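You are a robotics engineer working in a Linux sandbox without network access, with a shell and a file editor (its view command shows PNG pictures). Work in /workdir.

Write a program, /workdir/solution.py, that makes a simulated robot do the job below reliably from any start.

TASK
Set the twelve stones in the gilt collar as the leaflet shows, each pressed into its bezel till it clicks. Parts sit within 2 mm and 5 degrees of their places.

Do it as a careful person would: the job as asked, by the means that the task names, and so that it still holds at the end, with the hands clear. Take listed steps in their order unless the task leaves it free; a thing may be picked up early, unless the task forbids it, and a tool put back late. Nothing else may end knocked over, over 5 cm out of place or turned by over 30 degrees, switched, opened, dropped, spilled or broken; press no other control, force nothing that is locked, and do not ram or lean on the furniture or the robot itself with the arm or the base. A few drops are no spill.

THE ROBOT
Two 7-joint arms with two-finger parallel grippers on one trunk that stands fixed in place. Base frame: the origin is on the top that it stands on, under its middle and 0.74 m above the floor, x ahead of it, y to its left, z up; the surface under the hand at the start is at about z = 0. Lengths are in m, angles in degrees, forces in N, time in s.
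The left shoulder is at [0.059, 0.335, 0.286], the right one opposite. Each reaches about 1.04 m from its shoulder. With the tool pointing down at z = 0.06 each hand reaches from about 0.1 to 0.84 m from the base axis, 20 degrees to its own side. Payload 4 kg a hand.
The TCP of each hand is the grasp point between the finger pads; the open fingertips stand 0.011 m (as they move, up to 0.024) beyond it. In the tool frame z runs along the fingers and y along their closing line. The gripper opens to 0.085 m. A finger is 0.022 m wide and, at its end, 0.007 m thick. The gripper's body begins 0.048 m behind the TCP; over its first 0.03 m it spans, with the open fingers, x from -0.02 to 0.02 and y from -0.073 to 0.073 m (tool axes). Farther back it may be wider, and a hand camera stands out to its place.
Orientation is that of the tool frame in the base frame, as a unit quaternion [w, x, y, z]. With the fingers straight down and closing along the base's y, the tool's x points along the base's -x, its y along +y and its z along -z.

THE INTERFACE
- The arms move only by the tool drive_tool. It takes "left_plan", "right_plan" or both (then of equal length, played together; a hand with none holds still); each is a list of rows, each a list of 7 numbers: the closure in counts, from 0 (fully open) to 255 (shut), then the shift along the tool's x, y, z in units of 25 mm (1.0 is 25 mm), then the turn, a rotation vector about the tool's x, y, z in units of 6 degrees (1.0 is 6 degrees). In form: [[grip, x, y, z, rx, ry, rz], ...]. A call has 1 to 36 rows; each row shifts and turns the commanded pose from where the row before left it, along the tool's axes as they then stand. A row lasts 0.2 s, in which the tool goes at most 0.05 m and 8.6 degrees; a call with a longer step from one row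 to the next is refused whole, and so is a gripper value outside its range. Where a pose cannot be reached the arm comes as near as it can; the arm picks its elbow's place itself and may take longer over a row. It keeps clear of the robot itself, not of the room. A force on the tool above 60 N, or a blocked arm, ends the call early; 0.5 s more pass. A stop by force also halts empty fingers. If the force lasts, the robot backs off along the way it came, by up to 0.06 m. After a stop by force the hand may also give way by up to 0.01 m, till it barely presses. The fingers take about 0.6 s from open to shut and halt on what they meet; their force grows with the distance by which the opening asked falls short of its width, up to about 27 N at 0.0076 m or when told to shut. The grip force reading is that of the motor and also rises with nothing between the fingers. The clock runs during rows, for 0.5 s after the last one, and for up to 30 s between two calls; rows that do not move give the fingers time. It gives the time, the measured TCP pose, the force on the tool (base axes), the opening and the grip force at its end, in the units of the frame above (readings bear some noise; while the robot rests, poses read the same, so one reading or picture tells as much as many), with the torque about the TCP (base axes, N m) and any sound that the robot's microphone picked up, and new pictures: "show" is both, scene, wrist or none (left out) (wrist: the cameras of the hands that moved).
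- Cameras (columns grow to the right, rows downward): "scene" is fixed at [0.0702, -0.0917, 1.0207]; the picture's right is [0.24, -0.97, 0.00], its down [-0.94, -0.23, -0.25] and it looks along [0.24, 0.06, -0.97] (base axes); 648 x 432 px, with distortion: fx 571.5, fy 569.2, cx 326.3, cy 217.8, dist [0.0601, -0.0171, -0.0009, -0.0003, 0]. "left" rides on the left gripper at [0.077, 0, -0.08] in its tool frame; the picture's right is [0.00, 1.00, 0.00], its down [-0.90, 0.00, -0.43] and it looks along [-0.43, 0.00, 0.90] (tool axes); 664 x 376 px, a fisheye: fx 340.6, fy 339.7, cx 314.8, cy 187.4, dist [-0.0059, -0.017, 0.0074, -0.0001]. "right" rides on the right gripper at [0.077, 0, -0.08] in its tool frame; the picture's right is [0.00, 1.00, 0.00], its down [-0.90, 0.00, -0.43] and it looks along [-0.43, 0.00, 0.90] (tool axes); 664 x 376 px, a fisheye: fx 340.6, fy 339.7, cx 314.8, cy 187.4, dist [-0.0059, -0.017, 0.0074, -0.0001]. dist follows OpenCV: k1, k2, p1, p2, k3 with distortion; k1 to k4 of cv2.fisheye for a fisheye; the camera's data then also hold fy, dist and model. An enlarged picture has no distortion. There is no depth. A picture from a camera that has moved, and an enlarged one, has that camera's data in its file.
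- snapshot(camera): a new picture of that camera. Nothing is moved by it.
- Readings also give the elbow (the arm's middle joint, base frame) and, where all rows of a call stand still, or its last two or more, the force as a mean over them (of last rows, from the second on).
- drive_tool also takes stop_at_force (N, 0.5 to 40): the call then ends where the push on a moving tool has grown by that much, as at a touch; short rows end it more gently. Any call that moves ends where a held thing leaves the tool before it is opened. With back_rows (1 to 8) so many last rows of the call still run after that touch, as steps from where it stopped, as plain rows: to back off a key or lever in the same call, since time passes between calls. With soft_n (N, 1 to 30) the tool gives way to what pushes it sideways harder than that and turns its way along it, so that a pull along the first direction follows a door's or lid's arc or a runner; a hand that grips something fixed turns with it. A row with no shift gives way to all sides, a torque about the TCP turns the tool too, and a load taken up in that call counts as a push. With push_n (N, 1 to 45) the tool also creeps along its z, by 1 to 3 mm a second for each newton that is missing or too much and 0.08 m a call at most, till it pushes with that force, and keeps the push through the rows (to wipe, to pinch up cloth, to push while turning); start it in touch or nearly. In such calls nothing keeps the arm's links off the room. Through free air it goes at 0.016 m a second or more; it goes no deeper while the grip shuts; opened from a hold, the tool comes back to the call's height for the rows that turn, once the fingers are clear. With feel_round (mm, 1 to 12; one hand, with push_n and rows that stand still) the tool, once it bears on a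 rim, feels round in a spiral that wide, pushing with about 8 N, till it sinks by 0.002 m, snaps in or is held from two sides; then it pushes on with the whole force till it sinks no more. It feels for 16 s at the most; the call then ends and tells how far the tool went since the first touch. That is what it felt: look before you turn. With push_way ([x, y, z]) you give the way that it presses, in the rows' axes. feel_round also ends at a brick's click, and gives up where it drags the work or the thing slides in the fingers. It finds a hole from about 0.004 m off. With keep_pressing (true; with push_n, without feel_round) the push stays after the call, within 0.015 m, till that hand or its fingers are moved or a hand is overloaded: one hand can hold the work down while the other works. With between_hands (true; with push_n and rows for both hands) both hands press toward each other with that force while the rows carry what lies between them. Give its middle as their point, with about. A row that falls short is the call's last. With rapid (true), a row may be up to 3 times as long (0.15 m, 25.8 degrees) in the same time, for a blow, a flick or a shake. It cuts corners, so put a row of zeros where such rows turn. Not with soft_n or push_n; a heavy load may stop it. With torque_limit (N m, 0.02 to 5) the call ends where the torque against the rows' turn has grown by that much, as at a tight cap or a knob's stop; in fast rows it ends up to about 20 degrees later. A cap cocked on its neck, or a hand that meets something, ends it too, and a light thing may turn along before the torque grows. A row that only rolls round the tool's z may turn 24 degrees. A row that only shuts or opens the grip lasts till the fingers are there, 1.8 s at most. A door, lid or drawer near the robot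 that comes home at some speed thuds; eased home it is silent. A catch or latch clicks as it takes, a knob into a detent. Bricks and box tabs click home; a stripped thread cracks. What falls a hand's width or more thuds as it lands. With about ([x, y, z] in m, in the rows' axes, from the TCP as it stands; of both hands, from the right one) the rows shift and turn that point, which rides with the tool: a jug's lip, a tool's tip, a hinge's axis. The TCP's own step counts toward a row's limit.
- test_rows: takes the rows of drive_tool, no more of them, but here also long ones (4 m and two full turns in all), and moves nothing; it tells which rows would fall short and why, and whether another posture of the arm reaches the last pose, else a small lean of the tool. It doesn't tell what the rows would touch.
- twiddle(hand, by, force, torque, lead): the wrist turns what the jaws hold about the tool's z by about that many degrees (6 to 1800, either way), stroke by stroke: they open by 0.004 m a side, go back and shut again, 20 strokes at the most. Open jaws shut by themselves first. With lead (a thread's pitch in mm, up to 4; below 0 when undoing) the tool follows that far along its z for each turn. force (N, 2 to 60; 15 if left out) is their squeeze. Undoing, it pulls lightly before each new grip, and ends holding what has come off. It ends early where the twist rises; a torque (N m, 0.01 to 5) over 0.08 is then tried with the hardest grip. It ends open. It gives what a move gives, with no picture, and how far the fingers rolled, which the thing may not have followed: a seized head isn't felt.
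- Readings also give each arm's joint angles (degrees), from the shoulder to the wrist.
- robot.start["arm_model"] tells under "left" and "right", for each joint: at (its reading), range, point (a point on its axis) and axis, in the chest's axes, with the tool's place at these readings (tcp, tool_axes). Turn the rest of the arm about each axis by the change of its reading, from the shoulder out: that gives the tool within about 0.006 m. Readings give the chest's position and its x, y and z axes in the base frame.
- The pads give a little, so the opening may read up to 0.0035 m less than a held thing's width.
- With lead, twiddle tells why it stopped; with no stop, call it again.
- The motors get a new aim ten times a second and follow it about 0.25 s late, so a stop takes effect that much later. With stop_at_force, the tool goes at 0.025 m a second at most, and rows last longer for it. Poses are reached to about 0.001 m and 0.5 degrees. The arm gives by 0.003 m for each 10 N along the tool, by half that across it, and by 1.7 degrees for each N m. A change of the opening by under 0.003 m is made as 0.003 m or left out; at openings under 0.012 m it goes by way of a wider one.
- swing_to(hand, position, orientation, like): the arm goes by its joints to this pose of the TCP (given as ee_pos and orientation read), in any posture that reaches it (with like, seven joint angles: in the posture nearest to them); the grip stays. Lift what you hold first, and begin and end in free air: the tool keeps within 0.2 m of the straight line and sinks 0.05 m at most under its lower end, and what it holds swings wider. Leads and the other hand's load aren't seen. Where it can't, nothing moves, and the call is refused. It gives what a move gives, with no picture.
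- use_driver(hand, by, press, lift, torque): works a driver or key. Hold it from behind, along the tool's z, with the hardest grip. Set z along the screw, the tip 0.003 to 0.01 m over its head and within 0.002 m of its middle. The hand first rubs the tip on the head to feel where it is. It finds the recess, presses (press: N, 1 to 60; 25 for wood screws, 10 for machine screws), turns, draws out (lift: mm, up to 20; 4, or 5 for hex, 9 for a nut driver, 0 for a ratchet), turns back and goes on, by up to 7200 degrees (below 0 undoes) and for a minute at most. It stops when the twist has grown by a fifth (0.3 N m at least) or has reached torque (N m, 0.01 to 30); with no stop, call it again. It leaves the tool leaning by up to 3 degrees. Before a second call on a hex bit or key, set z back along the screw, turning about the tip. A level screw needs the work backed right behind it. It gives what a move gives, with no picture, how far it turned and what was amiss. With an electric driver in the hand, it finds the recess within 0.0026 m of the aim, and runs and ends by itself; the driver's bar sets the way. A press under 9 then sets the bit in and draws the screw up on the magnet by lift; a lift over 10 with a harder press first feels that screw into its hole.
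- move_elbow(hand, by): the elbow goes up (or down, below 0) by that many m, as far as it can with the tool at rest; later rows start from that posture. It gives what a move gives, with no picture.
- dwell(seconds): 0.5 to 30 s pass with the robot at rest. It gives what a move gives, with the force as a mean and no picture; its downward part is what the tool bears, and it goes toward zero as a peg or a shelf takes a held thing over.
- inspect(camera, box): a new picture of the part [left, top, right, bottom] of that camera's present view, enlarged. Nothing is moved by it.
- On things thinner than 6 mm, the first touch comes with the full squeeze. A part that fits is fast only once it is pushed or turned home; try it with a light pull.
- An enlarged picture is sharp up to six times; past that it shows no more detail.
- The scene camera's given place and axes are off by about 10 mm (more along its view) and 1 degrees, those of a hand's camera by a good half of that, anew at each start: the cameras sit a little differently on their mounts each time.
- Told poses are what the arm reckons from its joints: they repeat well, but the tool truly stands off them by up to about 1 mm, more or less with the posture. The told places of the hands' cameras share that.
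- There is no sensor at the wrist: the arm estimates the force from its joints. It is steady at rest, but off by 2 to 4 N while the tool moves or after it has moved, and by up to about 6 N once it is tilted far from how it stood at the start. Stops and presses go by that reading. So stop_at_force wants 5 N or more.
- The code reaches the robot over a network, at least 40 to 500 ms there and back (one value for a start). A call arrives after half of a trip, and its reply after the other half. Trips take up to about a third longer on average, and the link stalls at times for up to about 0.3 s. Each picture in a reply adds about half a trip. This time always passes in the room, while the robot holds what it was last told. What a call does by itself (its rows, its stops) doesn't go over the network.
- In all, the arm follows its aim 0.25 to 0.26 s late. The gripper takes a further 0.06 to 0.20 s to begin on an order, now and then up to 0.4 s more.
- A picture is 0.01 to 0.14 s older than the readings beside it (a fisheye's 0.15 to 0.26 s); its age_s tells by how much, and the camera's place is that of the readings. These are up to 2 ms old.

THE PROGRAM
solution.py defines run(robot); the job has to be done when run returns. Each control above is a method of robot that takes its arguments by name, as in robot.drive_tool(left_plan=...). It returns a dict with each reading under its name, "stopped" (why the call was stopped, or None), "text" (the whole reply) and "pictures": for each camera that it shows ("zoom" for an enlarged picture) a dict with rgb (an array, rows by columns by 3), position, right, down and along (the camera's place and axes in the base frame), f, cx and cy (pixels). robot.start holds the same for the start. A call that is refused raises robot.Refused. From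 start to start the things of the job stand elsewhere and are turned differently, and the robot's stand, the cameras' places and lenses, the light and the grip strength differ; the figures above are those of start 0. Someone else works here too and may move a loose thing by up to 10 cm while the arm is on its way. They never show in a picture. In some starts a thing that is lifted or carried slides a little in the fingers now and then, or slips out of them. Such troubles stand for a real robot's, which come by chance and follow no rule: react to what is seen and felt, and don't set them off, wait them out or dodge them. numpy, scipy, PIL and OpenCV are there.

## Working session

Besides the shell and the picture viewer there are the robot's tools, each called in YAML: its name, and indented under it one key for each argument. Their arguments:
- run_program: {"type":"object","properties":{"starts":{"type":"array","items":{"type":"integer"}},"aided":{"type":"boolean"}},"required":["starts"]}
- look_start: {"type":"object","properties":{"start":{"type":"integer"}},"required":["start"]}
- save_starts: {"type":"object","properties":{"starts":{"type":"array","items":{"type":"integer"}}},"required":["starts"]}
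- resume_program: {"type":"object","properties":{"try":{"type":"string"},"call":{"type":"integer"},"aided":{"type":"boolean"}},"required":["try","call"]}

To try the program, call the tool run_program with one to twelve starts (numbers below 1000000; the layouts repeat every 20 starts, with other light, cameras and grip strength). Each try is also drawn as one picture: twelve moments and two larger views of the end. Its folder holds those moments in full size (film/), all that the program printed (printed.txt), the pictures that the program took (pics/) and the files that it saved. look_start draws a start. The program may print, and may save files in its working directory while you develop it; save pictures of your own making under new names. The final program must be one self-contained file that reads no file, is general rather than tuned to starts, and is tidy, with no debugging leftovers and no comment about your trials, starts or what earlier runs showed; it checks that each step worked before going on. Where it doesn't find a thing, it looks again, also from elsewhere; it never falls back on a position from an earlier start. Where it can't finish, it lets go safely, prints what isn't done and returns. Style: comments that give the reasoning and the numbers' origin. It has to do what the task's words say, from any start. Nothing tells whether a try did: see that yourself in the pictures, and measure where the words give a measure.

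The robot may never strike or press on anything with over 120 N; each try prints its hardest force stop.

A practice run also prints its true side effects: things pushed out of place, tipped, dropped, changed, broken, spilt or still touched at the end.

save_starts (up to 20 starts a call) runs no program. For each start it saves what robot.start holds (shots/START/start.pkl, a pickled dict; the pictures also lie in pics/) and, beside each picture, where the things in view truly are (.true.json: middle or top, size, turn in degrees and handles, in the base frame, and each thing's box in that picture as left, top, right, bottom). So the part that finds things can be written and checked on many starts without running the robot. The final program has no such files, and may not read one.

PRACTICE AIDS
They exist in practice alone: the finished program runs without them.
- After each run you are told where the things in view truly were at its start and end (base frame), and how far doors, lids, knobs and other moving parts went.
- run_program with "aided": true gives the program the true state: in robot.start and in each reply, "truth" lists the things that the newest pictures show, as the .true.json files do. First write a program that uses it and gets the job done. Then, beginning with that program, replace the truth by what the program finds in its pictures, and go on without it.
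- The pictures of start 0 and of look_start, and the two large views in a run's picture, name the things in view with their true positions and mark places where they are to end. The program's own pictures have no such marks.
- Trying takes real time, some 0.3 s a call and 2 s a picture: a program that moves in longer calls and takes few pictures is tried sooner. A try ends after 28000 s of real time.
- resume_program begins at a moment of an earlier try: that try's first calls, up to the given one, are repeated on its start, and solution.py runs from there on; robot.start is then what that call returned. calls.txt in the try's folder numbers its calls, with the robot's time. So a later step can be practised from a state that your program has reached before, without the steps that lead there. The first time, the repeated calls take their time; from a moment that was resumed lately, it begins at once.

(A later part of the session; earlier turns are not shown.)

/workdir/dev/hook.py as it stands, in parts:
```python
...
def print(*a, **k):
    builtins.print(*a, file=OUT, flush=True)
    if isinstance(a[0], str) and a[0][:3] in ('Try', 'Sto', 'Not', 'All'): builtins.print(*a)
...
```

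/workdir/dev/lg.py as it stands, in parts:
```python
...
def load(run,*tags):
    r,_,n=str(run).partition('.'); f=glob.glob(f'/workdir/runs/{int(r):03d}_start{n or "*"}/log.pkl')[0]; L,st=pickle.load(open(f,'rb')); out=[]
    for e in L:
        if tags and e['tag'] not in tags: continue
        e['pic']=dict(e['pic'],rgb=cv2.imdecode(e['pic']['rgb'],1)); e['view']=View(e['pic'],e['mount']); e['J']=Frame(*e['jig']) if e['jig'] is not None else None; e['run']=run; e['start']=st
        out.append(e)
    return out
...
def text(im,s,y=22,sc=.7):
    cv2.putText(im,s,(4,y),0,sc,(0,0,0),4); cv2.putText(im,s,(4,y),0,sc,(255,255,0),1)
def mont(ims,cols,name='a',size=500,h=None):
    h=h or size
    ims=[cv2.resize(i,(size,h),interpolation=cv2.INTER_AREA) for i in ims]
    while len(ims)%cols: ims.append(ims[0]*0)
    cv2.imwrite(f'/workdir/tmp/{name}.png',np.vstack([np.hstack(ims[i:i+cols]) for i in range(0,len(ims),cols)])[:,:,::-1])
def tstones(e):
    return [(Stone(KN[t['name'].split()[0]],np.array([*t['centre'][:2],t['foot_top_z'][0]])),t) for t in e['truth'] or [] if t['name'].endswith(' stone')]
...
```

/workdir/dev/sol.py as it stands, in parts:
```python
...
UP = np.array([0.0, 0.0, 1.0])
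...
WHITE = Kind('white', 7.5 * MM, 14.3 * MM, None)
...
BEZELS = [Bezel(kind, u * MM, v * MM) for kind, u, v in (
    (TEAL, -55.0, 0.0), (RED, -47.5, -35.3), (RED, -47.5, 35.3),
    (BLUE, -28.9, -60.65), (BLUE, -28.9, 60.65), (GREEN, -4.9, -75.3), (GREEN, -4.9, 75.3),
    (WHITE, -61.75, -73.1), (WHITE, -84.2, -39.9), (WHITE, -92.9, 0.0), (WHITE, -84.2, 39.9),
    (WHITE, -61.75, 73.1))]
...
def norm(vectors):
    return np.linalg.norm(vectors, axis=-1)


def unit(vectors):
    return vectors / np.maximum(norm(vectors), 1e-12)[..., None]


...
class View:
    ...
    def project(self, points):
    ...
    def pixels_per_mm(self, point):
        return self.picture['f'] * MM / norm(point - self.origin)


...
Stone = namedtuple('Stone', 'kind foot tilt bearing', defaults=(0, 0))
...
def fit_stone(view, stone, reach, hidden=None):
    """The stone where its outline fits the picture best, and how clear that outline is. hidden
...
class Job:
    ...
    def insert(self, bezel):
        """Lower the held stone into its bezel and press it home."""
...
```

```bash
cd /workdir; cat > tmp/e1.py <<'E'
import sys; sys.path.insert(0,'/workdir/dev')
from lg import *
def cases(runs):
    for run in runs:
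        L=load(run)
        for i,e in enumerate(L):
            if e['tag']!='examine': continue
            f=L[i-1]; v=e['view']; aim=v.origin+v.axes[:,2]*0.19; k=BEZELS[e['done']].kind
            T=[(s,t) for s,t in tstones(e) if s.kind is k]
            s,t=min(T,key=lambda x:norm(x[0].foot-aim)); 
            yield run,e,f,Stone(k,np.r_[s.foot[:2],max(s.foot[2],0)]),t
if __name__=='__main__':
    ims=[]
    for run,e,f,s,t in cases(sys.argv[1:]):
        if s.foot[2]>.005 or 30<t['tilt']<150: continue
        steep,low=f['view'],e['view']; out=[]
        for tilt in (0,180):
            a,sa=fit_stone(steep,s._replace(tilt=tilt),.006); b,sb=fit_stone(low,a,.002); c,sc=fit_stone(low,a,.007)
            way=unit((low.origin-a.foot)*[1,1,0])
            out+=[sa,sb,sc,(c.foot-a.foot)@way*1000]
        out=np.array(out); m=(out[0]+out[1]-out[4]-out[5])/2
        ob=[np.degrees(np.arccos(unit(v.origin-s.foot)[2])) for v in (steep,low)]
        if s.kind is WHITE or m*(1 if t['tilt']<90 else -1)<.1: print(run,e['n'],s.kind.name[0],t['tilt'],out.round(2),'%.2f'%m,np.round(ob))
        if s.kind is WHITE:
            v=low; p=v.project(s.foot+.007*UP); h=int(14*v.pixels_per_mm(s.foot))
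            im=cv2.resize(cv2.getRectSubPix(v.rgb,(2*h,2*h),tuple(p.astype(float))),(160,160)); text(im,'%s %d %d %.2f'%(run,e['n'],t['tilt'],m),14,.4); ims.append(im)
    mont(ims,9,'a',160)
E
python3 tmp/e1.py 18.52 18.53 18.55 18.56 18.57 18.58
```

```text
18.52 260 b 0 [ 0.8   0.82  0.82 -0.26  0.77  0.77  0.77  1.34] 0.04 [28. 42.]
18.52 405 w 180 [ 0.69  0.14  0.4  -4.37  0.7   0.39  0.39 -2.02] -0.13 [24. 54.]
18.52 441 w 0 [ 0.57  0.66  0.66 -1.4   0.55  0.58  0.58  0.66] 0.05 [27. 54.]
18.52 485 w 0 [ 0.63  0.7   0.7  -0.91  0.61  0.62  0.62  1.05] 0.05 [24. 54.]
18.52 523 w 0 [ 0.8   0.74  0.74 -0.78  0.79  0.68  0.68  1.22] 0.03 [25. 55.]
18.52 543 w 0 [ 0.76  0.73  0.73 -1.68  0.76  0.67  0.67  0.18] 0.03 [25. 55.]
18.53 230 b 0 [ 0.84  0.83  0.83 -2.19  0.81  0.7   0.7   1.84] 0.09 [26. 56.]
18.53 347 w 0 [ 0.76  0.77  0.77 -1.76  0.74  0.67  0.7   2.63] 0.06 [31. 55.]
18.53 442 w 0 [0.7  0.52 0.52 2.09 0.68 0.25 0.42 4.81] 0.15 [26. 56.]
18.53 497 w 0 [ 0.62  0.67  0.67 -0.24  0.59  0.19  0.59  4.2 ] 0.26 [27. 56.]
18.55 347 w 0 [ 0.78  0.75  0.75 -0.44  0.76  0.24  0.64  5.77] 0.26 [30. 56.]
18.55 407 w 0 [0.7  0.69 0.69 0.37 0.68 0.59 0.6  3.31] 0.06 [24. 54.]
18.55 463 w 0 [0.79 0.76 0.76 0.81 0.79 0.23 0.68 5.62] 0.27 [24. 54.]
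18.55 500 w 0 [ 0.83  0.69  0.69 -0.19  0.83  0.21  0.62  4.39] 0.24 [11. 54.]
18.56 365 w 0 [ 0.8   0.67  0.76 -2.92  0.8   0.71  0.71 -0.24] -0.02 [25. 55.]
18.56 383 w 0 [ 0.82  0.64  0.78 -3.22  0.82  0.73  0.73  0.05] -0.04 [23. 55.]
18.56 401 w 180 [ 0.77  0.42  0.7  -3.69  0.81  0.74  0.74 -1.08] -0.18 [21. 55.]
18.56 419 w 180 [ 0.79  0.41  0.7  -3.81  0.82  0.74  0.74 -1.71] -0.17 [24. 55.]
18.56 488 w 180 [ 0.78  0.42  0.69 -4.37  0.8   0.73  0.73 -2.27] -0.16 [25. 55.]
18.56 551 w 0 [ 0.79  0.76  0.76 -0.94  0.78  0.63  0.68  2.36] 0.07 [28. 56.]
18.56 590 w 0 [ 0.81  0.77  0.77 -0.54  0.8   0.69  0.7   2.26] 0.05 [26. 56.]
18.56 637 w 0 [ 0.79  0.74  0.74 -0.1   0.79  0.66  0.66  2.85] 0.04 [26. 57.]
18.56 680 w 0 [ 0.7   0.7   0.7  -1.44  0.68  0.61  0.61  0.5 ] 0.05 [25. 55.]
18.57 315 w 0 [ 0.61  0.68  0.68 -1.69  0.59  0.61  0.61  0.5 ] 0.05 [28. 55.]
18.57 354 w 0 [ 0.81  0.7   0.7  -1.48  0.81  0.61  0.62  3.2 ] 0.05 [13. 55.]
18.57 396 w 0 [ 0.81  0.75  0.75 -0.85  0.78  0.67  0.67  1.91] 0.06 [25. 55.]
18.58 337 w 0 [ 0.62  0.65  0.65 -1.18  0.59  0.58  0.58  1.8 ] 0.05 [24. 54.]
18.58 374 w 0 [0.65 0.63 0.63 2.43 0.59 0.38 0.54 4.45] 0.15 [24. 54.]
```

View /workdir/tmp/a.png

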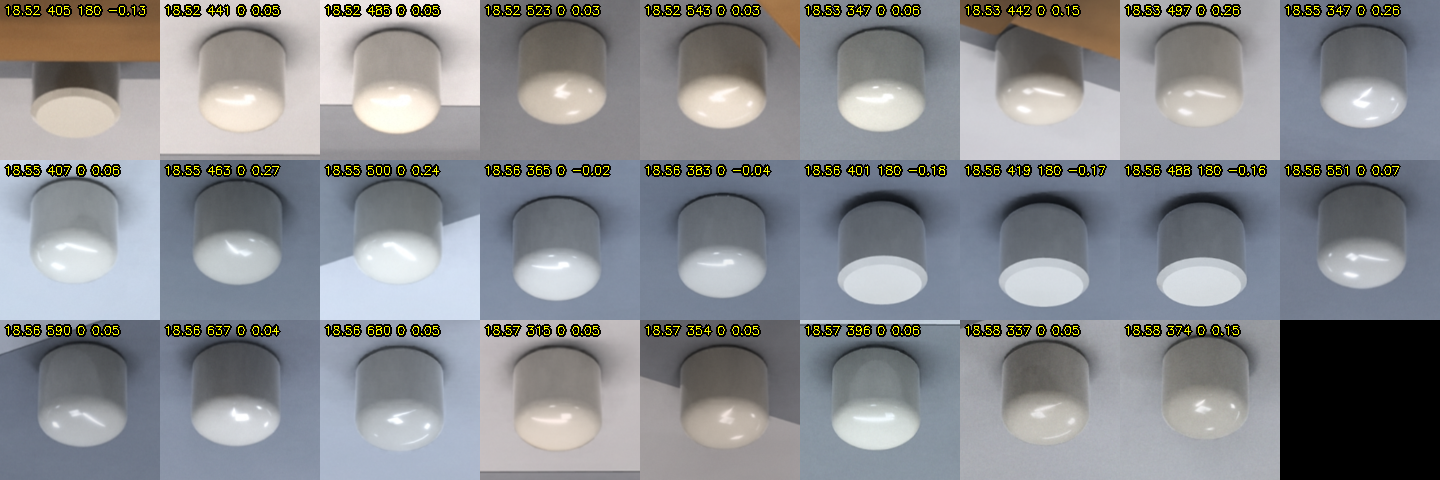

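```bash
cd /workdir; wc -l src/*.py; cat src/p1_head.py src/p2_view.py src/p3_stone.py
```

```text
  139 src/p1_head.py
  214 src/p2_view.py
  140 src/p3_stone.py
  483 src/p4_arm.py
  602 src/p5_job.py
 1578 total
"""Set the twelve stones in the gilt collar, in the order of the leaflet.

The program finds the jig, calibrates each hand's camera on it, finds the leaflet (an obstacle)
and the stones, and then takes one stone after the other: look, grip, carry low, look at stone
and bezel in one picture, lower to a touch, press till the click is heard.

A pose is [x, y, z, yaw, pitch] of the TCP (m, degrees). At yaw and pitch 0 the fingers point
down and the camera is on the robot's side; pitch leans the hand about its closing line.
The jig's frame has its origin under the collar's middle, u toward the leaflet, v to the left.
"""
import re
from collections import namedtuple
from functools import cache, cached_property

import cv2
import numpy as np
from scipy.ndimage import gaussian_filter, map_coordinates
from scipy.optimize import least_squares
from scipy.sparse.csgraph import dijkstra
from scipy.spatial.transform import Rotation

MM = 0.001
UP = np.array([0.0, 0.0, 1.0])

# Sizes of the parts, measured in calibrated close-ups and by touch. A stone is a cylinder with a
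# dome; hue is that of its colour on the usual wheel of 360 degrees.
Kind = namedtuple('Kind', 'name radius height hue')
TEAL = Kind('teal', 15.0 * MM, 18.0 * MM, 178)
RED = Kind('red', 12.5 * MM, 17.0 * MM, 356)
BLUE = Kind('blue', 10.5 * MM, 16.0 * MM, 226)
GREEN = Kind('green', 9.0 * MM, 15.0 * MM, 128)
WHITE = Kind('white', 7.5 * MM, 14.3 * MM, None)
KINDS = (TEAL, RED, BLUE, GREEN, WHITE)
STONE_CHAMFER, STONE_WALL = 0.7 * MM, 10.2 * MM   # where the cylinder begins and ends

# The bezels in the order of the leaflet's steps, with their places (u, v in mm) on the collar.
Bezel = namedtuple('Bezel', 'kind u v')
BEZELS = [Bezel(kind, u * MM, v * MM) for kind, u, v in (
    (TEAL, -55.0, 0.0), (RED, -47.5, -35.3), (RED, -47.5, 35.3),
    (BLUE, -28.9, -60.65), (BLUE, -28.9, 60.65), (GREEN, -4.9, -75.3), (GREEN, -4.9, 75.3),
    (WHITE, -61.75, -73.1), (WHITE, -84.2, -39.9), (WHITE, -92.9, 0.0), (WHITE, -84.2, 39.9),
    (WHITE, -61.75, 73.1))]
FLOOR, RIM = 18.6 * MM, 21.9 * MM         # heights of a bezel's floor and rim over the table
THROAT, MOUTH, LIP = 0.27 * MM, 1.1 * MM, 1.8 * MM   # its radii, less the stone's, from the floor out
BOARD = np.array([125.0, 133.5, 15.5]) * MM   # the jig's board: half sizes, and its top
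FELT = np.array([107.9, 106.5, 17.0]) * MM    # the edge of the dark felt on it, likewise
SCREWS = np.array([[u, v, 0] for u in (-115, 115) for v in (-123.5, 123.5)]) * MM   # in its corners
DISC_U, DISC_RADIUS, JIG_TOP = 32 * MM, 62 * MM, 24 * MM   # the wooden neck; stops are as high

# The leaflet leans back by 30 degrees. Its printed stones: kind, mm to the left, mm up.
LEAFLET_HALF_WIDTH, LEAFLET_HEIGHT, LEAFLET_LEAN = 0.21, 0.265, 30.0
LEAFLET_MARKS = ((TEAL, 16, 226), (RED, -85, 226), (BLUE, -185, 226), (TEAL, 51, 176),
                 (GREEN, 117, 110), (TEAL, 156, 35), (TEAL, 54, 35), (TEAL, -48, 46),
                 (TEAL, -152, 36), (RED, -33, 50), (RED, -63, 47), (RED, -136, 39),
                 (RED, -167, 39), (RED, 171, 39), (RED, 140, 35))

# The hand, from the robot's description.
FULL_OPENING = 0.0852
CAMERA = np.array([0.077, 0.0, -0.08])
CAMERA_ALONG = np.array([-0.43, 0.0, 0.903])

# The fingertips stay this far over a stone's foot: they then hold 5.5 mm of its wall, and still
# clear the rim by 1.4 mm when the stone is home.
TIP_HEIGHT = 4.7 * MM
# A carried stone's foot passes 9 mm over the tallest set stone, and has not far to fall.
CARRY_HEIGHT = 46 * MM
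# With the fingertips on the table, the camera or the gripper's body touches it beyond these.
PITCHES = (-40, 55)


class Trouble(Exception):
    """A step did not work; the message says what was seen."""


class Frame:
    """A place and a turn (degrees) on the table."""

    def __init__(self, x, y, yaw):
        self.values = np.array([x, y, yaw])
        self.origin, self.yaw = np.array([x, y, 0.0]), yaw
        self.axes = Rotation.from_euler('z', yaw, degrees=True).as_matrix()

    def to_base(self, points):
        return np.asarray(points) @ self.axes.T + self.origin

    def from_base(self, points):
        return (np.asarray(points) - self.origin) @ self.axes


def norm(vectors):
    return np.linalg.norm(vectors, axis=-1)


def unit(vectors):
    return vectors / np.maximum(norm(vectors), 1e-12)[..., None]


def wrap(degrees):
    return (degrees + 180.0) % 360.0 - 180.0


def ramp(values, low, high):
    return np.clip((values - low) / (high - low), 0.0, 1.0)


def grid(*axes):
    """All combinations of the given values, one in each row."""
    return np.stack(np.meshgrid(*axes, indexing='ij'), -1).reshape(-1, len(axes)).astype(float)


def circle(count):
    angle = np.linspace(0, 2 * np.pi, count, endpoint=False)
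    return np.stack([np.cos(angle), np.sin(angle), 0 * angle], -1)


def tool_axes(poses):
    """The tool's axes, as columns, for a pose or an array of poses."""
    yaw, pitch = np.radians(poses[..., 3]), np.radians(poses[..., 4])
    y = np.stack([-np.sin(yaw), np.cos(yaw), 0 * yaw], -1)
    z = -np.stack([np.cos(yaw) * np.sin(pitch), np.sin(yaw) * np.sin(pitch), np.cos(pitch)], -1)
    return np.stack([np.cross(y, z), y, z], -1)


def poses_for(places, turns, point):
    """Poses with these turns [yaw, pitch] that bring a point of the tool frame to the places."""
    poses = np.column_stack([np.zeros((len(turns), 3)), turns])
    poses[:, :3] = places - (tool_axes(poses) @ np.asarray(point)[..., None])[..., 0]
    return poses


def raised(poses, by):
    return poses + np.multiply.outer(by, [0, 0, 1, 0, 0])


def tip_reach(opening):
    """How far the fingertips stand beyond the TCP: they swing on links 57 mm long."""
    return np.sqrt(0.0571 ** 2 - (opening / 2 - 0.005) ** 2) - 0.0328


# ------------------------------------------------------------------------------------ seeing

class View:
    """A picture and its camera. mount corrects the told place and axes, in the camera's axes."""

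    def __init__(self, picture, mount=np.zeros(6)):
        self.picture = picture
        self.rgb = picture['rgb']
        told = np.array([picture['right'], picture['down'], picture['along']]).T
        self.origin = np.array(picture['position']) + told @ mount[:3]
        self.axes = told @ Rotation.from_rotvec(mount[3:]).as_matrix()

    @cached_property
    def tones(self):
        """Brightness, yellow over blue and red over green, as logarithms, so that steps in them
        do not change with the light. Yellow weighs most: a white stone is just 7 % creamier than
        the table, but is so in any shadow."""
        mix = np.array([[1, 1, 1], [6, 6, -12], [3, -3, 0]], np.float32) / 3
        return np.log(self.rgb.astype(np.float32) + 15) @ mix.T

    def project(self, points):
        picture = self.picture
        x, y, z = np.moveaxis((points - self.origin) @ self.axes, -1, 0)
        if picture.get('model') == 'fisheye':
            aside = np.hypot(x, y) + 1e-12
            angle = np.minimum(np.arctan2(aside, z), 1.5)
            scale = angle * np.polyval([*picture['dist'][::-1], 1], angle ** 2) / aside
            x, y = x * scale, y * scale
        else:
            x, y = (np.clip(w / np.maximum(z, 1e-6), -3, 3) for w in (x, y))
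            if 'dist' in picture:
                k1, k2, p1, p2, k3 = picture['dist']
                r2 = np.minimum(x * x + y * y, 1.0)
                scale = np.polyval([k3, k2, k1, 1], r2)
                x, y = (x * scale + 2 * p1 * x * y + p2 * (r2 + 2 * x * x),
                        y * scale + 2 * p2 * x * y + p1 * (r2 + 2 * y * y))
        return np.stack([picture['f'] * x + picture['cx'],
                         picture.get('fy', picture['f']) * y + picture['cy']], -1)

    def shows(self, points, border=2):
        pixels = self.project(points)
        size = np.array(self.rgb.shape[1::-1])
        return ((pixels >= border) & (pixels < size - 1 - border)).all(-1)

    def pixels_per_mm(self, point):
        return self.picture['f'] * MM / norm(point - self.origin)


def sample(image, pixels):
    """The image's values at a 2-D array of pixel positions; 0 outside the image."""
    pixels = pixels.astype(np.float32)
    return cv2.remap(image, pixels[..., 0], pixels[..., 1], cv2.INTER_LINEAR)


def table_map(frame, half, step, height):
    """Points of a level square round the frame's origin, as rows along u by columns along v."""
    along = np.arange(-round(half / step), round(half / step) + 1) * step
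    return frame.to_base(grid(along, along, [height])).reshape(len(along), len(along), 3)


def balanced(rgb):
    """Colours with the cast taken out: table, mat and paper, the least colourful, are grey."""
    image = rgb.astype(np.float32) + 4
    some = image[::4, ::4].reshape(-1, 3)
    tint = some / some.mean(1, keepdims=True)
    grey = (np.ptp(tint, axis=1) < 0.4) & (some.mean(1) > 60)
    return image / np.median(tint[grey], axis=0) if grey.mean() > 0.03 else image


def colour_maps(rgb):
    """For each kind of stone, how much each pixel has its colour (0 to 1)."""
    hue, saturation, value = cv2.split(cv2.cvtColor(balanced(rgb), cv2.COLOR_RGB2HSV))
    vivid = ramp(saturation, 0.22, 0.42) * ramp(value * saturation, 8, 20)
    maps = {kind: vivid * ramp(abs(wrap(hue - kind.hue)), *((20, 12) if kind is RED else (28, 18)))
            for kind in KINDS if kind is not WHITE}
    maps[WHITE] = ramp(saturation, 0.42, 0.3) * ramp(value, 35, 55)
    return {kind: image.astype(np.float32) for kind, image in maps.items()}


def find_jig(view, guess, reach, turns):
    """Match a plan of the jig, warm wood and dark felt, within reach of the guess and at these
    turns from it. Returns the jig's frame and a score: 2 is a perfect match, 0 is none."""
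    step, half = 2.5 * MM, 0.2
    points = table_map(guess, reach + half, step, BOARD[2])
    image = balanced(view.rgb)
    wood = ramp((image[..., 0] - image[..., 2]) / (image[..., 0] + image[..., 2]), 0.1, 0.22)
    light = image.mean(-1)
    dark = ramp(light / np.percentile(light, 70), 0.62, 0.42) * (1 - wood)
    maps = [sample(m.astype(np.float32), view.project(points)) for m in (wood, dark)]
    best = (guess, -1.0)
    for turn in turns:
        u, v, _ = np.moveaxis(table_map(Frame(0, 0, -turn), half, step, 0), -1, 0)
        on_board = np.maximum(abs(u) - BOARD[0], abs(v) - BOARD[1])
        around = (on_board > 0.004) & (on_board < 0.025)
        inner = (abs(u) < FELT[0]) & (abs(v) < FELT[1])
        disc = np.hypot(u - DISC_U, v) < DISC_RADIUS + 0.006
        plate = (np.hypot((u + 0.02) / 0.086, v / 0.104) < 1) & (u < 0.022)
        felt, timber = inner & ~disc & ~plate, ((on_board < 0) & ~inner) | disc
        score = 0
        for seen, plus, minus in zip(maps, (timber, felt), (felt | around, timber | plate)):
            weights = (plus / plus.sum() - minus / minus.sum()).astype(np.float32)
            score = score + cv2.matchTemplate(seen, weights, cv2.TM_CCORR)
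        row, column = np.unravel_index(score.argmax(), score.shape)
        if score[row, column] > best[1]:
            x, y, _ = points[row + len(u) // 2, column + len(u) // 2]
            best = (Frame(x, y, wrap(guess.yaw + turn)), float(score[row, column]))
    return best


def felt_outline():
    """Points on the felt's edge where stops and collar leave it bare, and the way out of it."""
    points, outward = [], []
    for side in (1, -1):
        for v in np.r_[-100:-39:5, 40:101:5] * MM:
            points.append([side * FELT[0], v, FELT[2]])
            outward.append([side, 0, 0])
        for u in np.r_[-100:-64:5, 35:101:5] * MM:
            points.append([u, side * FELT[1], FELT[2]])
            outward.append([0, side, 0])
    return np.array(points), np.array(outward, float)


def edge_normals(view, points, brighter):
    """Pixels of points on level edges, and the unit vectors across them to the brighter side."""
    pixels = view.project(points)
    along = unit(view.project(points + np.cross(UP, brighter) * MM) - pixels)
    across = view.project(points + brighter * MM) - pixels
    return pixels, unit(across - along * (across * along).sum(-1, keepdims=True))


def find_edges(view, points, brighter, reach):
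    """Look across each edge point for the steepest rise in brightness within reach. Returns
    which points have one, its pixel, and the way across."""
    light = gaussian_filter(np.log(view.rgb[..., :2].mean(-1) + 20), 0.9)
    pixels, across = edge_normals(view, points, brighter)
    span = reach / MM * view.pixels_per_mm(points.mean(0)) + 1
    offsets = np.arange(-span, span, 0.2)
    line = pixels[:, None] + across[:, None] * offsets[:, None]
    profile = map_coordinates(light, [line[..., 1], line[..., 0]], order=1, cval=np.nan)
    rise = np.nan_to_num(profile[:, 6:] - profile[:, :-6], nan=-1)
    at = rise.argmax(1)
    found = (rise.max(1) > 0.05) & (rise.min(1) > -1) & (at > 0) & (at < rise.shape[1] - 1)
    return found, (pixels + across * offsets[at + 3, None])[found], across[found]


def displaced(points, move):
    """Points after a small turn move[3:] and a shift move[:3]."""
    return Rotation.from_rotvec(move[3:]).apply(points) + move[:3]


def measure_felt(picture, mount, guess):
    """The felt's edge in one picture, as find_edges gives it, or None. The camera's place may
    still be a centimetre off, so the outline is free to shift and tilt till it lies on edges."""
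    view = View(picture, mount)
    jig, score = find_jig(view, guess, 0.05, np.arange(-6, 6.1, 1.5))
    if score < 0.45:   # in an overexposed picture the wood is white, and only the felt scores
        return None
    outline, outward = felt_outline()

    def misfit(move):
        points = jig.to_base(displaced(outline[found], move))
        off = ((view.project(points) - pixels) * across).sum(1)
        return np.r_[off, move[:3] / 0.02, move[3:] / 0.03]

    move = np.zeros(6)
    for reach in (12 * MM, 6 * MM, 3 * MM, 1.2 * MM):
        points = jig.to_base(displaced(outline, move))
        found, pixels, across = find_edges(view, points, outward @ jig.axes.T, reach)
        move = least_squares(misfit, move, loss='soft_l1', f_scale=0.5, x_scale=0.01).x
    on_edge = abs(misfit(move)[:-6]) < 1.0
    return (found, pixels, across) if on_edge.sum() > 0.6 * len(outline) else None


def fit_mount(sights, jig):
    """The camera's mount and the jig's frame that explain the felt's edges in all the sights
    (picture, edges), and the largest misfit of a whole sight. All misfits are in units of their
    usual size: half a pixel for an edge; 4 mm and 8 mrad for the mount; and 1 mm and 3 mrad for
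    the error of the arm's own reckoning, which differs from sight to sight."""
    outline, _ = felt_outline()

    def misfit(values):
        mount, frame, errors = values[:6], Frame(*values[6:9]), values[9:].reshape(-1, 6)
        offs = []
        for (picture, (found, pixels, across)), error in zip(sights, errors):
            points = frame.to_base(displaced(outline[found], error))
            offs.append(((View(picture, mount).project(points) - pixels) * across).sum(1))
        # The arctangent keeps a few wrong edges from counting much.
        return np.r_[np.arctan(np.concatenate(offs) / 0.5), mount / np.repeat([0.004, 0.008], 3),
                     (errors / np.repeat([0.001, 0.003], 3)).ravel()]

    count = 6 * len(sights)
    fit = least_squares(misfit, np.r_[np.zeros(6), jig.values, np.zeros(count)],
                        x_scale=[0.01] * 8 + [1.0] + [0.01] * count)
    return fit.x[:6], Frame(*fit.x[6:9]), float(abs(fit.fun[-count:]).max())


def find_leaflet(view, jig):
    """Try the places behind the jig for the one where the leaflet's printed stones fall on their
    colours. Returns the frame of the middle of its foot, and the share of marks that agree."""
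    blur = 2.5 * view.pixels_per_mm(jig.to_base([0.2, 0, 0.05]))
    maps = {kind: gaussian_filter(m, blur) for kind, m in colour_maps(view.rgb).items()}
    best = (None, -1.0)
    places = jig.to_base(grid(np.arange(0.12, 0.24, 0.0015), np.arange(-0.16, 0.16, 0.002), [0]))
    lean = np.tan(np.radians(LEAFLET_LEAN))
    for yaw in jig.yaw + np.arange(-10, 10.1, 0.5):
        score = 0
        for kind, left, up in LEAFLET_MARKS:
            mark = Frame(0, 0, yaw).to_base(np.array([up * lean, left, up]) * MM)
            score = score + sample(maps[kind], view.project(places + mark)[None])[0]
        if score.max() / len(LEAFLET_MARKS) > best[1]:
            best = (Frame(*places[score.argmax(), :2], yaw), score.max() / len(LEAFLET_MARKS))
    return best


# foot is the point of the ground under a stone's middle. One that has fallen may lie on its side
# (tilt 90, with its dome toward the bearing) or on its dome (tilt 180).
Stone = namedtuple('Stone', 'kind foot tilt bearing', defaults=(0, 0))
ON_SIDE = [(90, bearing) for bearing in range(0, 360, 10)]


def slopes(image, blur):
    """An image's change along columns and along rows, over one width of the blur."""
    image = cv2.GaussianBlur(image, (0, 0), blur)
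    return [np.atleast_3d(np.gradient(image, axis=axis)) * blur for axis in (1, 0)]


def round_spots(view, middle, half):
    """Points, at half a stone's height, round which the picture's edges run in a ring of a
    stone's size, each with its kind, the best first. Only the edges' direction counts, so a white
    stone on the white table shows as well as a red one."""
    points = table_map(Frame(*middle[:2], 0), half, MM, 8 * MM)
    blur = 0.4 * view.pixels_per_mm(middle * [1, 1, 0])
    pixels = view.project(points)
    x, y = slopes(sample(cv2.GaussianBlur(view.tones, (0, 0), blur), pixels), 1.0)
    # Doubling its angle makes an edge's direction the same whichever side is the brighter.
    direction = ((x + 1j * y) ** 2).sum(-1) / ((x * x + y * y).sum(-1) + 0.02 ** 2)
    offsets = np.add.outer(1j * np.arange(-20, 21), np.arange(-20, 21))
    spots = []
    for kind, colour in colour_maps(view.rgb).items():
        ring = abs(abs(offsets) - kind.radius / MM - 0.7) < 1.6
        weights = ring * np.exp(2j * np.angle(offsets)) / ring.sum()
        score = (cv2.filter2D(direction.real, -1, weights.real)
                 + cv2.filter2D(direction.imag, -1, weights.imag))
        inside = round(1.2 * kind.radius / MM)
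        score *= cv2.blur(sample(colour, pixels), (inside, inside)) > 0.5
        peaks = (score > 0.17) & (score >= cv2.dilate(score, np.ones((15, 15))))
        spots += [(score[k], kind, points[k]) for k in zip(*np.nonzero(peaks))]
    return [spot[1:] for spot in sorted(spots, key=lambda spot: -spot[0])]


def best_shift(view, image, points, across, reach, blur):
    """The level shift, within reach, that lays an outline best on the image's edges, and how
    clear these are on average (0 to 1). Each point counts by at most 1, so that a few strong
    edges of other things cannot outvote it. A one-channel image must rise along across; in a
    colour image any change across the outline counts, and any change along it counts against."""
    scale = view.pixels_per_mm(points.mean(0))
    pixels = view.project(points)
    border = int(2 * reach / MM * scale) + 12
    left, top = np.clip(pixels.min(0).astype(int) - border, 0, np.array(image.shape[1::-1]) - 3)
    right, bottom = np.maximum(pixels.max(0).astype(int) + border, [left + 3, top + 3])
    changes = slopes(image[top:bottom, left:right], max(0.9, blur * scale))
    per_shift = np.stack([view.project(points + MM * way) - pixels for way in np.eye(3)[:2]]) / MM
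    best = np.zeros(2)
    for half, step in ((reach, 0.25 * MM), (0.25 * MM, 0.05 * MM)):
        span = np.arange(-half, half + step / 2, step)
        shifts = best + grid(span, span)
        moved = pixels - [left, top] + np.tensordot(shifts, per_shift, 1)
        x, y = (np.atleast_3d(sample(change, moved)) for change in changes)
        rise, drift = x * across[:, :1] + y * across[:, 1:], x * across[:, 1:] - y * across[:, :1]
        if image.ndim == 2:
            score = (rise / (abs(rise) + 0.03)).mean((1, 2))
        else:
            score = ((norm(rise) - norm(drift)) / (norm(rise) + norm(drift) + 0.02)).mean(1)
        best = shifts[score.argmax()]
    return np.r_[best, 0], float(score.max())


def stone_outline(view, stone):
    """Points of a stone that bound it in the picture, evenly spaced, and the way out at each."""
    radius, height = stone.kind.radius, stone.kind.height
    arc = np.linspace(0, 1.5, 12)
    dome = zip(radius * np.cos(arc), STONE_WALL + (height - STONE_WALL) * np.sin(arc))
    rings = [(radius - STONE_CHAMFER, 0), (radius, STONE_CHAMFER), *dome]
    shape = np.concatenate([circle(96) * r + UP * (z - STONE_WALL / 2) for r, z in rings])
    shape = Rotation.from_euler('yz', [stone.tilt, stone.bearing], degrees=True).apply(shape)
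    surface = stone.foot + shape - UP * shape[:, 2].min()
    pixels = view.project(surface)
    hull = cv2.convexHull(pixels.astype(np.float32), returnPoints=False)[:, 0]
    hull = np.r_[hull, hull[0]]
    sides = np.diff(pixels[hull], axis=0)
    lengths = np.r_[0, np.cumsum(norm(sides))]
    marks = np.linspace(0, lengths[-1], 64, endpoint=False)
    points = np.column_stack([np.interp(marks, lengths, values) for values in surface[hull].T])
    return points, unit(sides[np.searchsorted(lengths[1:], marks)] @ [[0, -1], [1, 0]])


def fit_stone(view, stone, reach, hidden=None):
    """The stone where its outline fits the picture best, and how clear that outline is. hidden
    tells which points cannot be seen; 60 % of the outline must be left."""
    points, across = stone_outline(view, stone)
    seen = view.shows(points) & ~(hidden(points) if hidden else np.zeros(len(points), bool))
    if seen.mean() < 0.6:
        return stone, 0.0
    shift, score = best_shift(view, view.tones, points[seen], across[seen], reach, 0.25)
    return stone._replace(foot=stone.foot + shift), score


def fit_posture(steep, low, stone):
    """The stone in the posture, and on the level, that best explain its outline in a steep and
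    in a low view, and how clear that outline is."""
    sight = steep.origin - stone.foot - UP * stone.kind.height / 2
    fits = []
    for posture in [(0, 0), (180, 0)] + ON_SIDE:
        fitted, score = fit_stone(steep, Stone(stone.kind, stone.foot, *posture), 6 * MM)
        for level in (0.0, BOARD[2], FLOOR, RIM, JIG_TOP):
            x, y, _ = fitted.foot + sight * (level - stone.foot[2]) / sight[2]
            lifted = fitted._replace(foot=np.array([x, y, level]))
            fits.append((lifted, (score + fit_stone(low, lifted, 2 * MM)[1]) / 2))
    return max(fits, key=lambda fit: fit[1])


def contrast(view, stone):
    """By how much a stone's tone differs from that of most of what is round it."""
    points, outward = stone_outline(view, stone)
    pixels = view.project(points)
    middle = pixels.mean(0)
    inner = middle + (pixels - middle) * np.array([0.3, 0.5, 0.7])[:, None, None]
    outer = pixels + outward * np.array([3, 4, 5])[:, None, None] * view.pixels_per_mm(stone.foot)
    tone = np.median(sample(view.tones, inner), axis=(0, 1))
    return float(np.percentile(norm(sample(view.tones, outer).mean(0) - tone), 30))


def is_seated(view, kind, seat):
    """Whether a stone of this kind shows in the bezel at seat."""
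    stone, score = fit_stone(view, Stone(kind, seat), 7 * MM)
    return score > 0.3 and contrast(view, stone) > 0.6


def fit_bezel(view, kind, seat):
    """The middle of an empty bezel's floor, near seat, and how clear its edges are. The gilt
    mirrors the dark hand, so brightness tells little; but the walls, which mirror gilt in gilt,
    are more orange than rim and floor in any light."""
    outward = circle(48)
    sight = seat - view.origin
    facing = outward @ sight / -sight[2]
    far, near, rim = outward[facing > 0.1], outward[facing < -0.1], seat + UP * (RIM - FLOOR)
    points = np.concatenate([rim + outward * (kind.radius + MOUTH),
                             seat + far * (kind.radius + THROAT),
                             rim + near * (kind.radius + LIP)])
    _, across = edge_normals(view, points, np.concatenate([outward, -far, -near]))
    shift, score = best_shift(view, -view.tones[..., 1] / 4, points, across, 9 * MM, 0.13)
    return seat + shift, score
```

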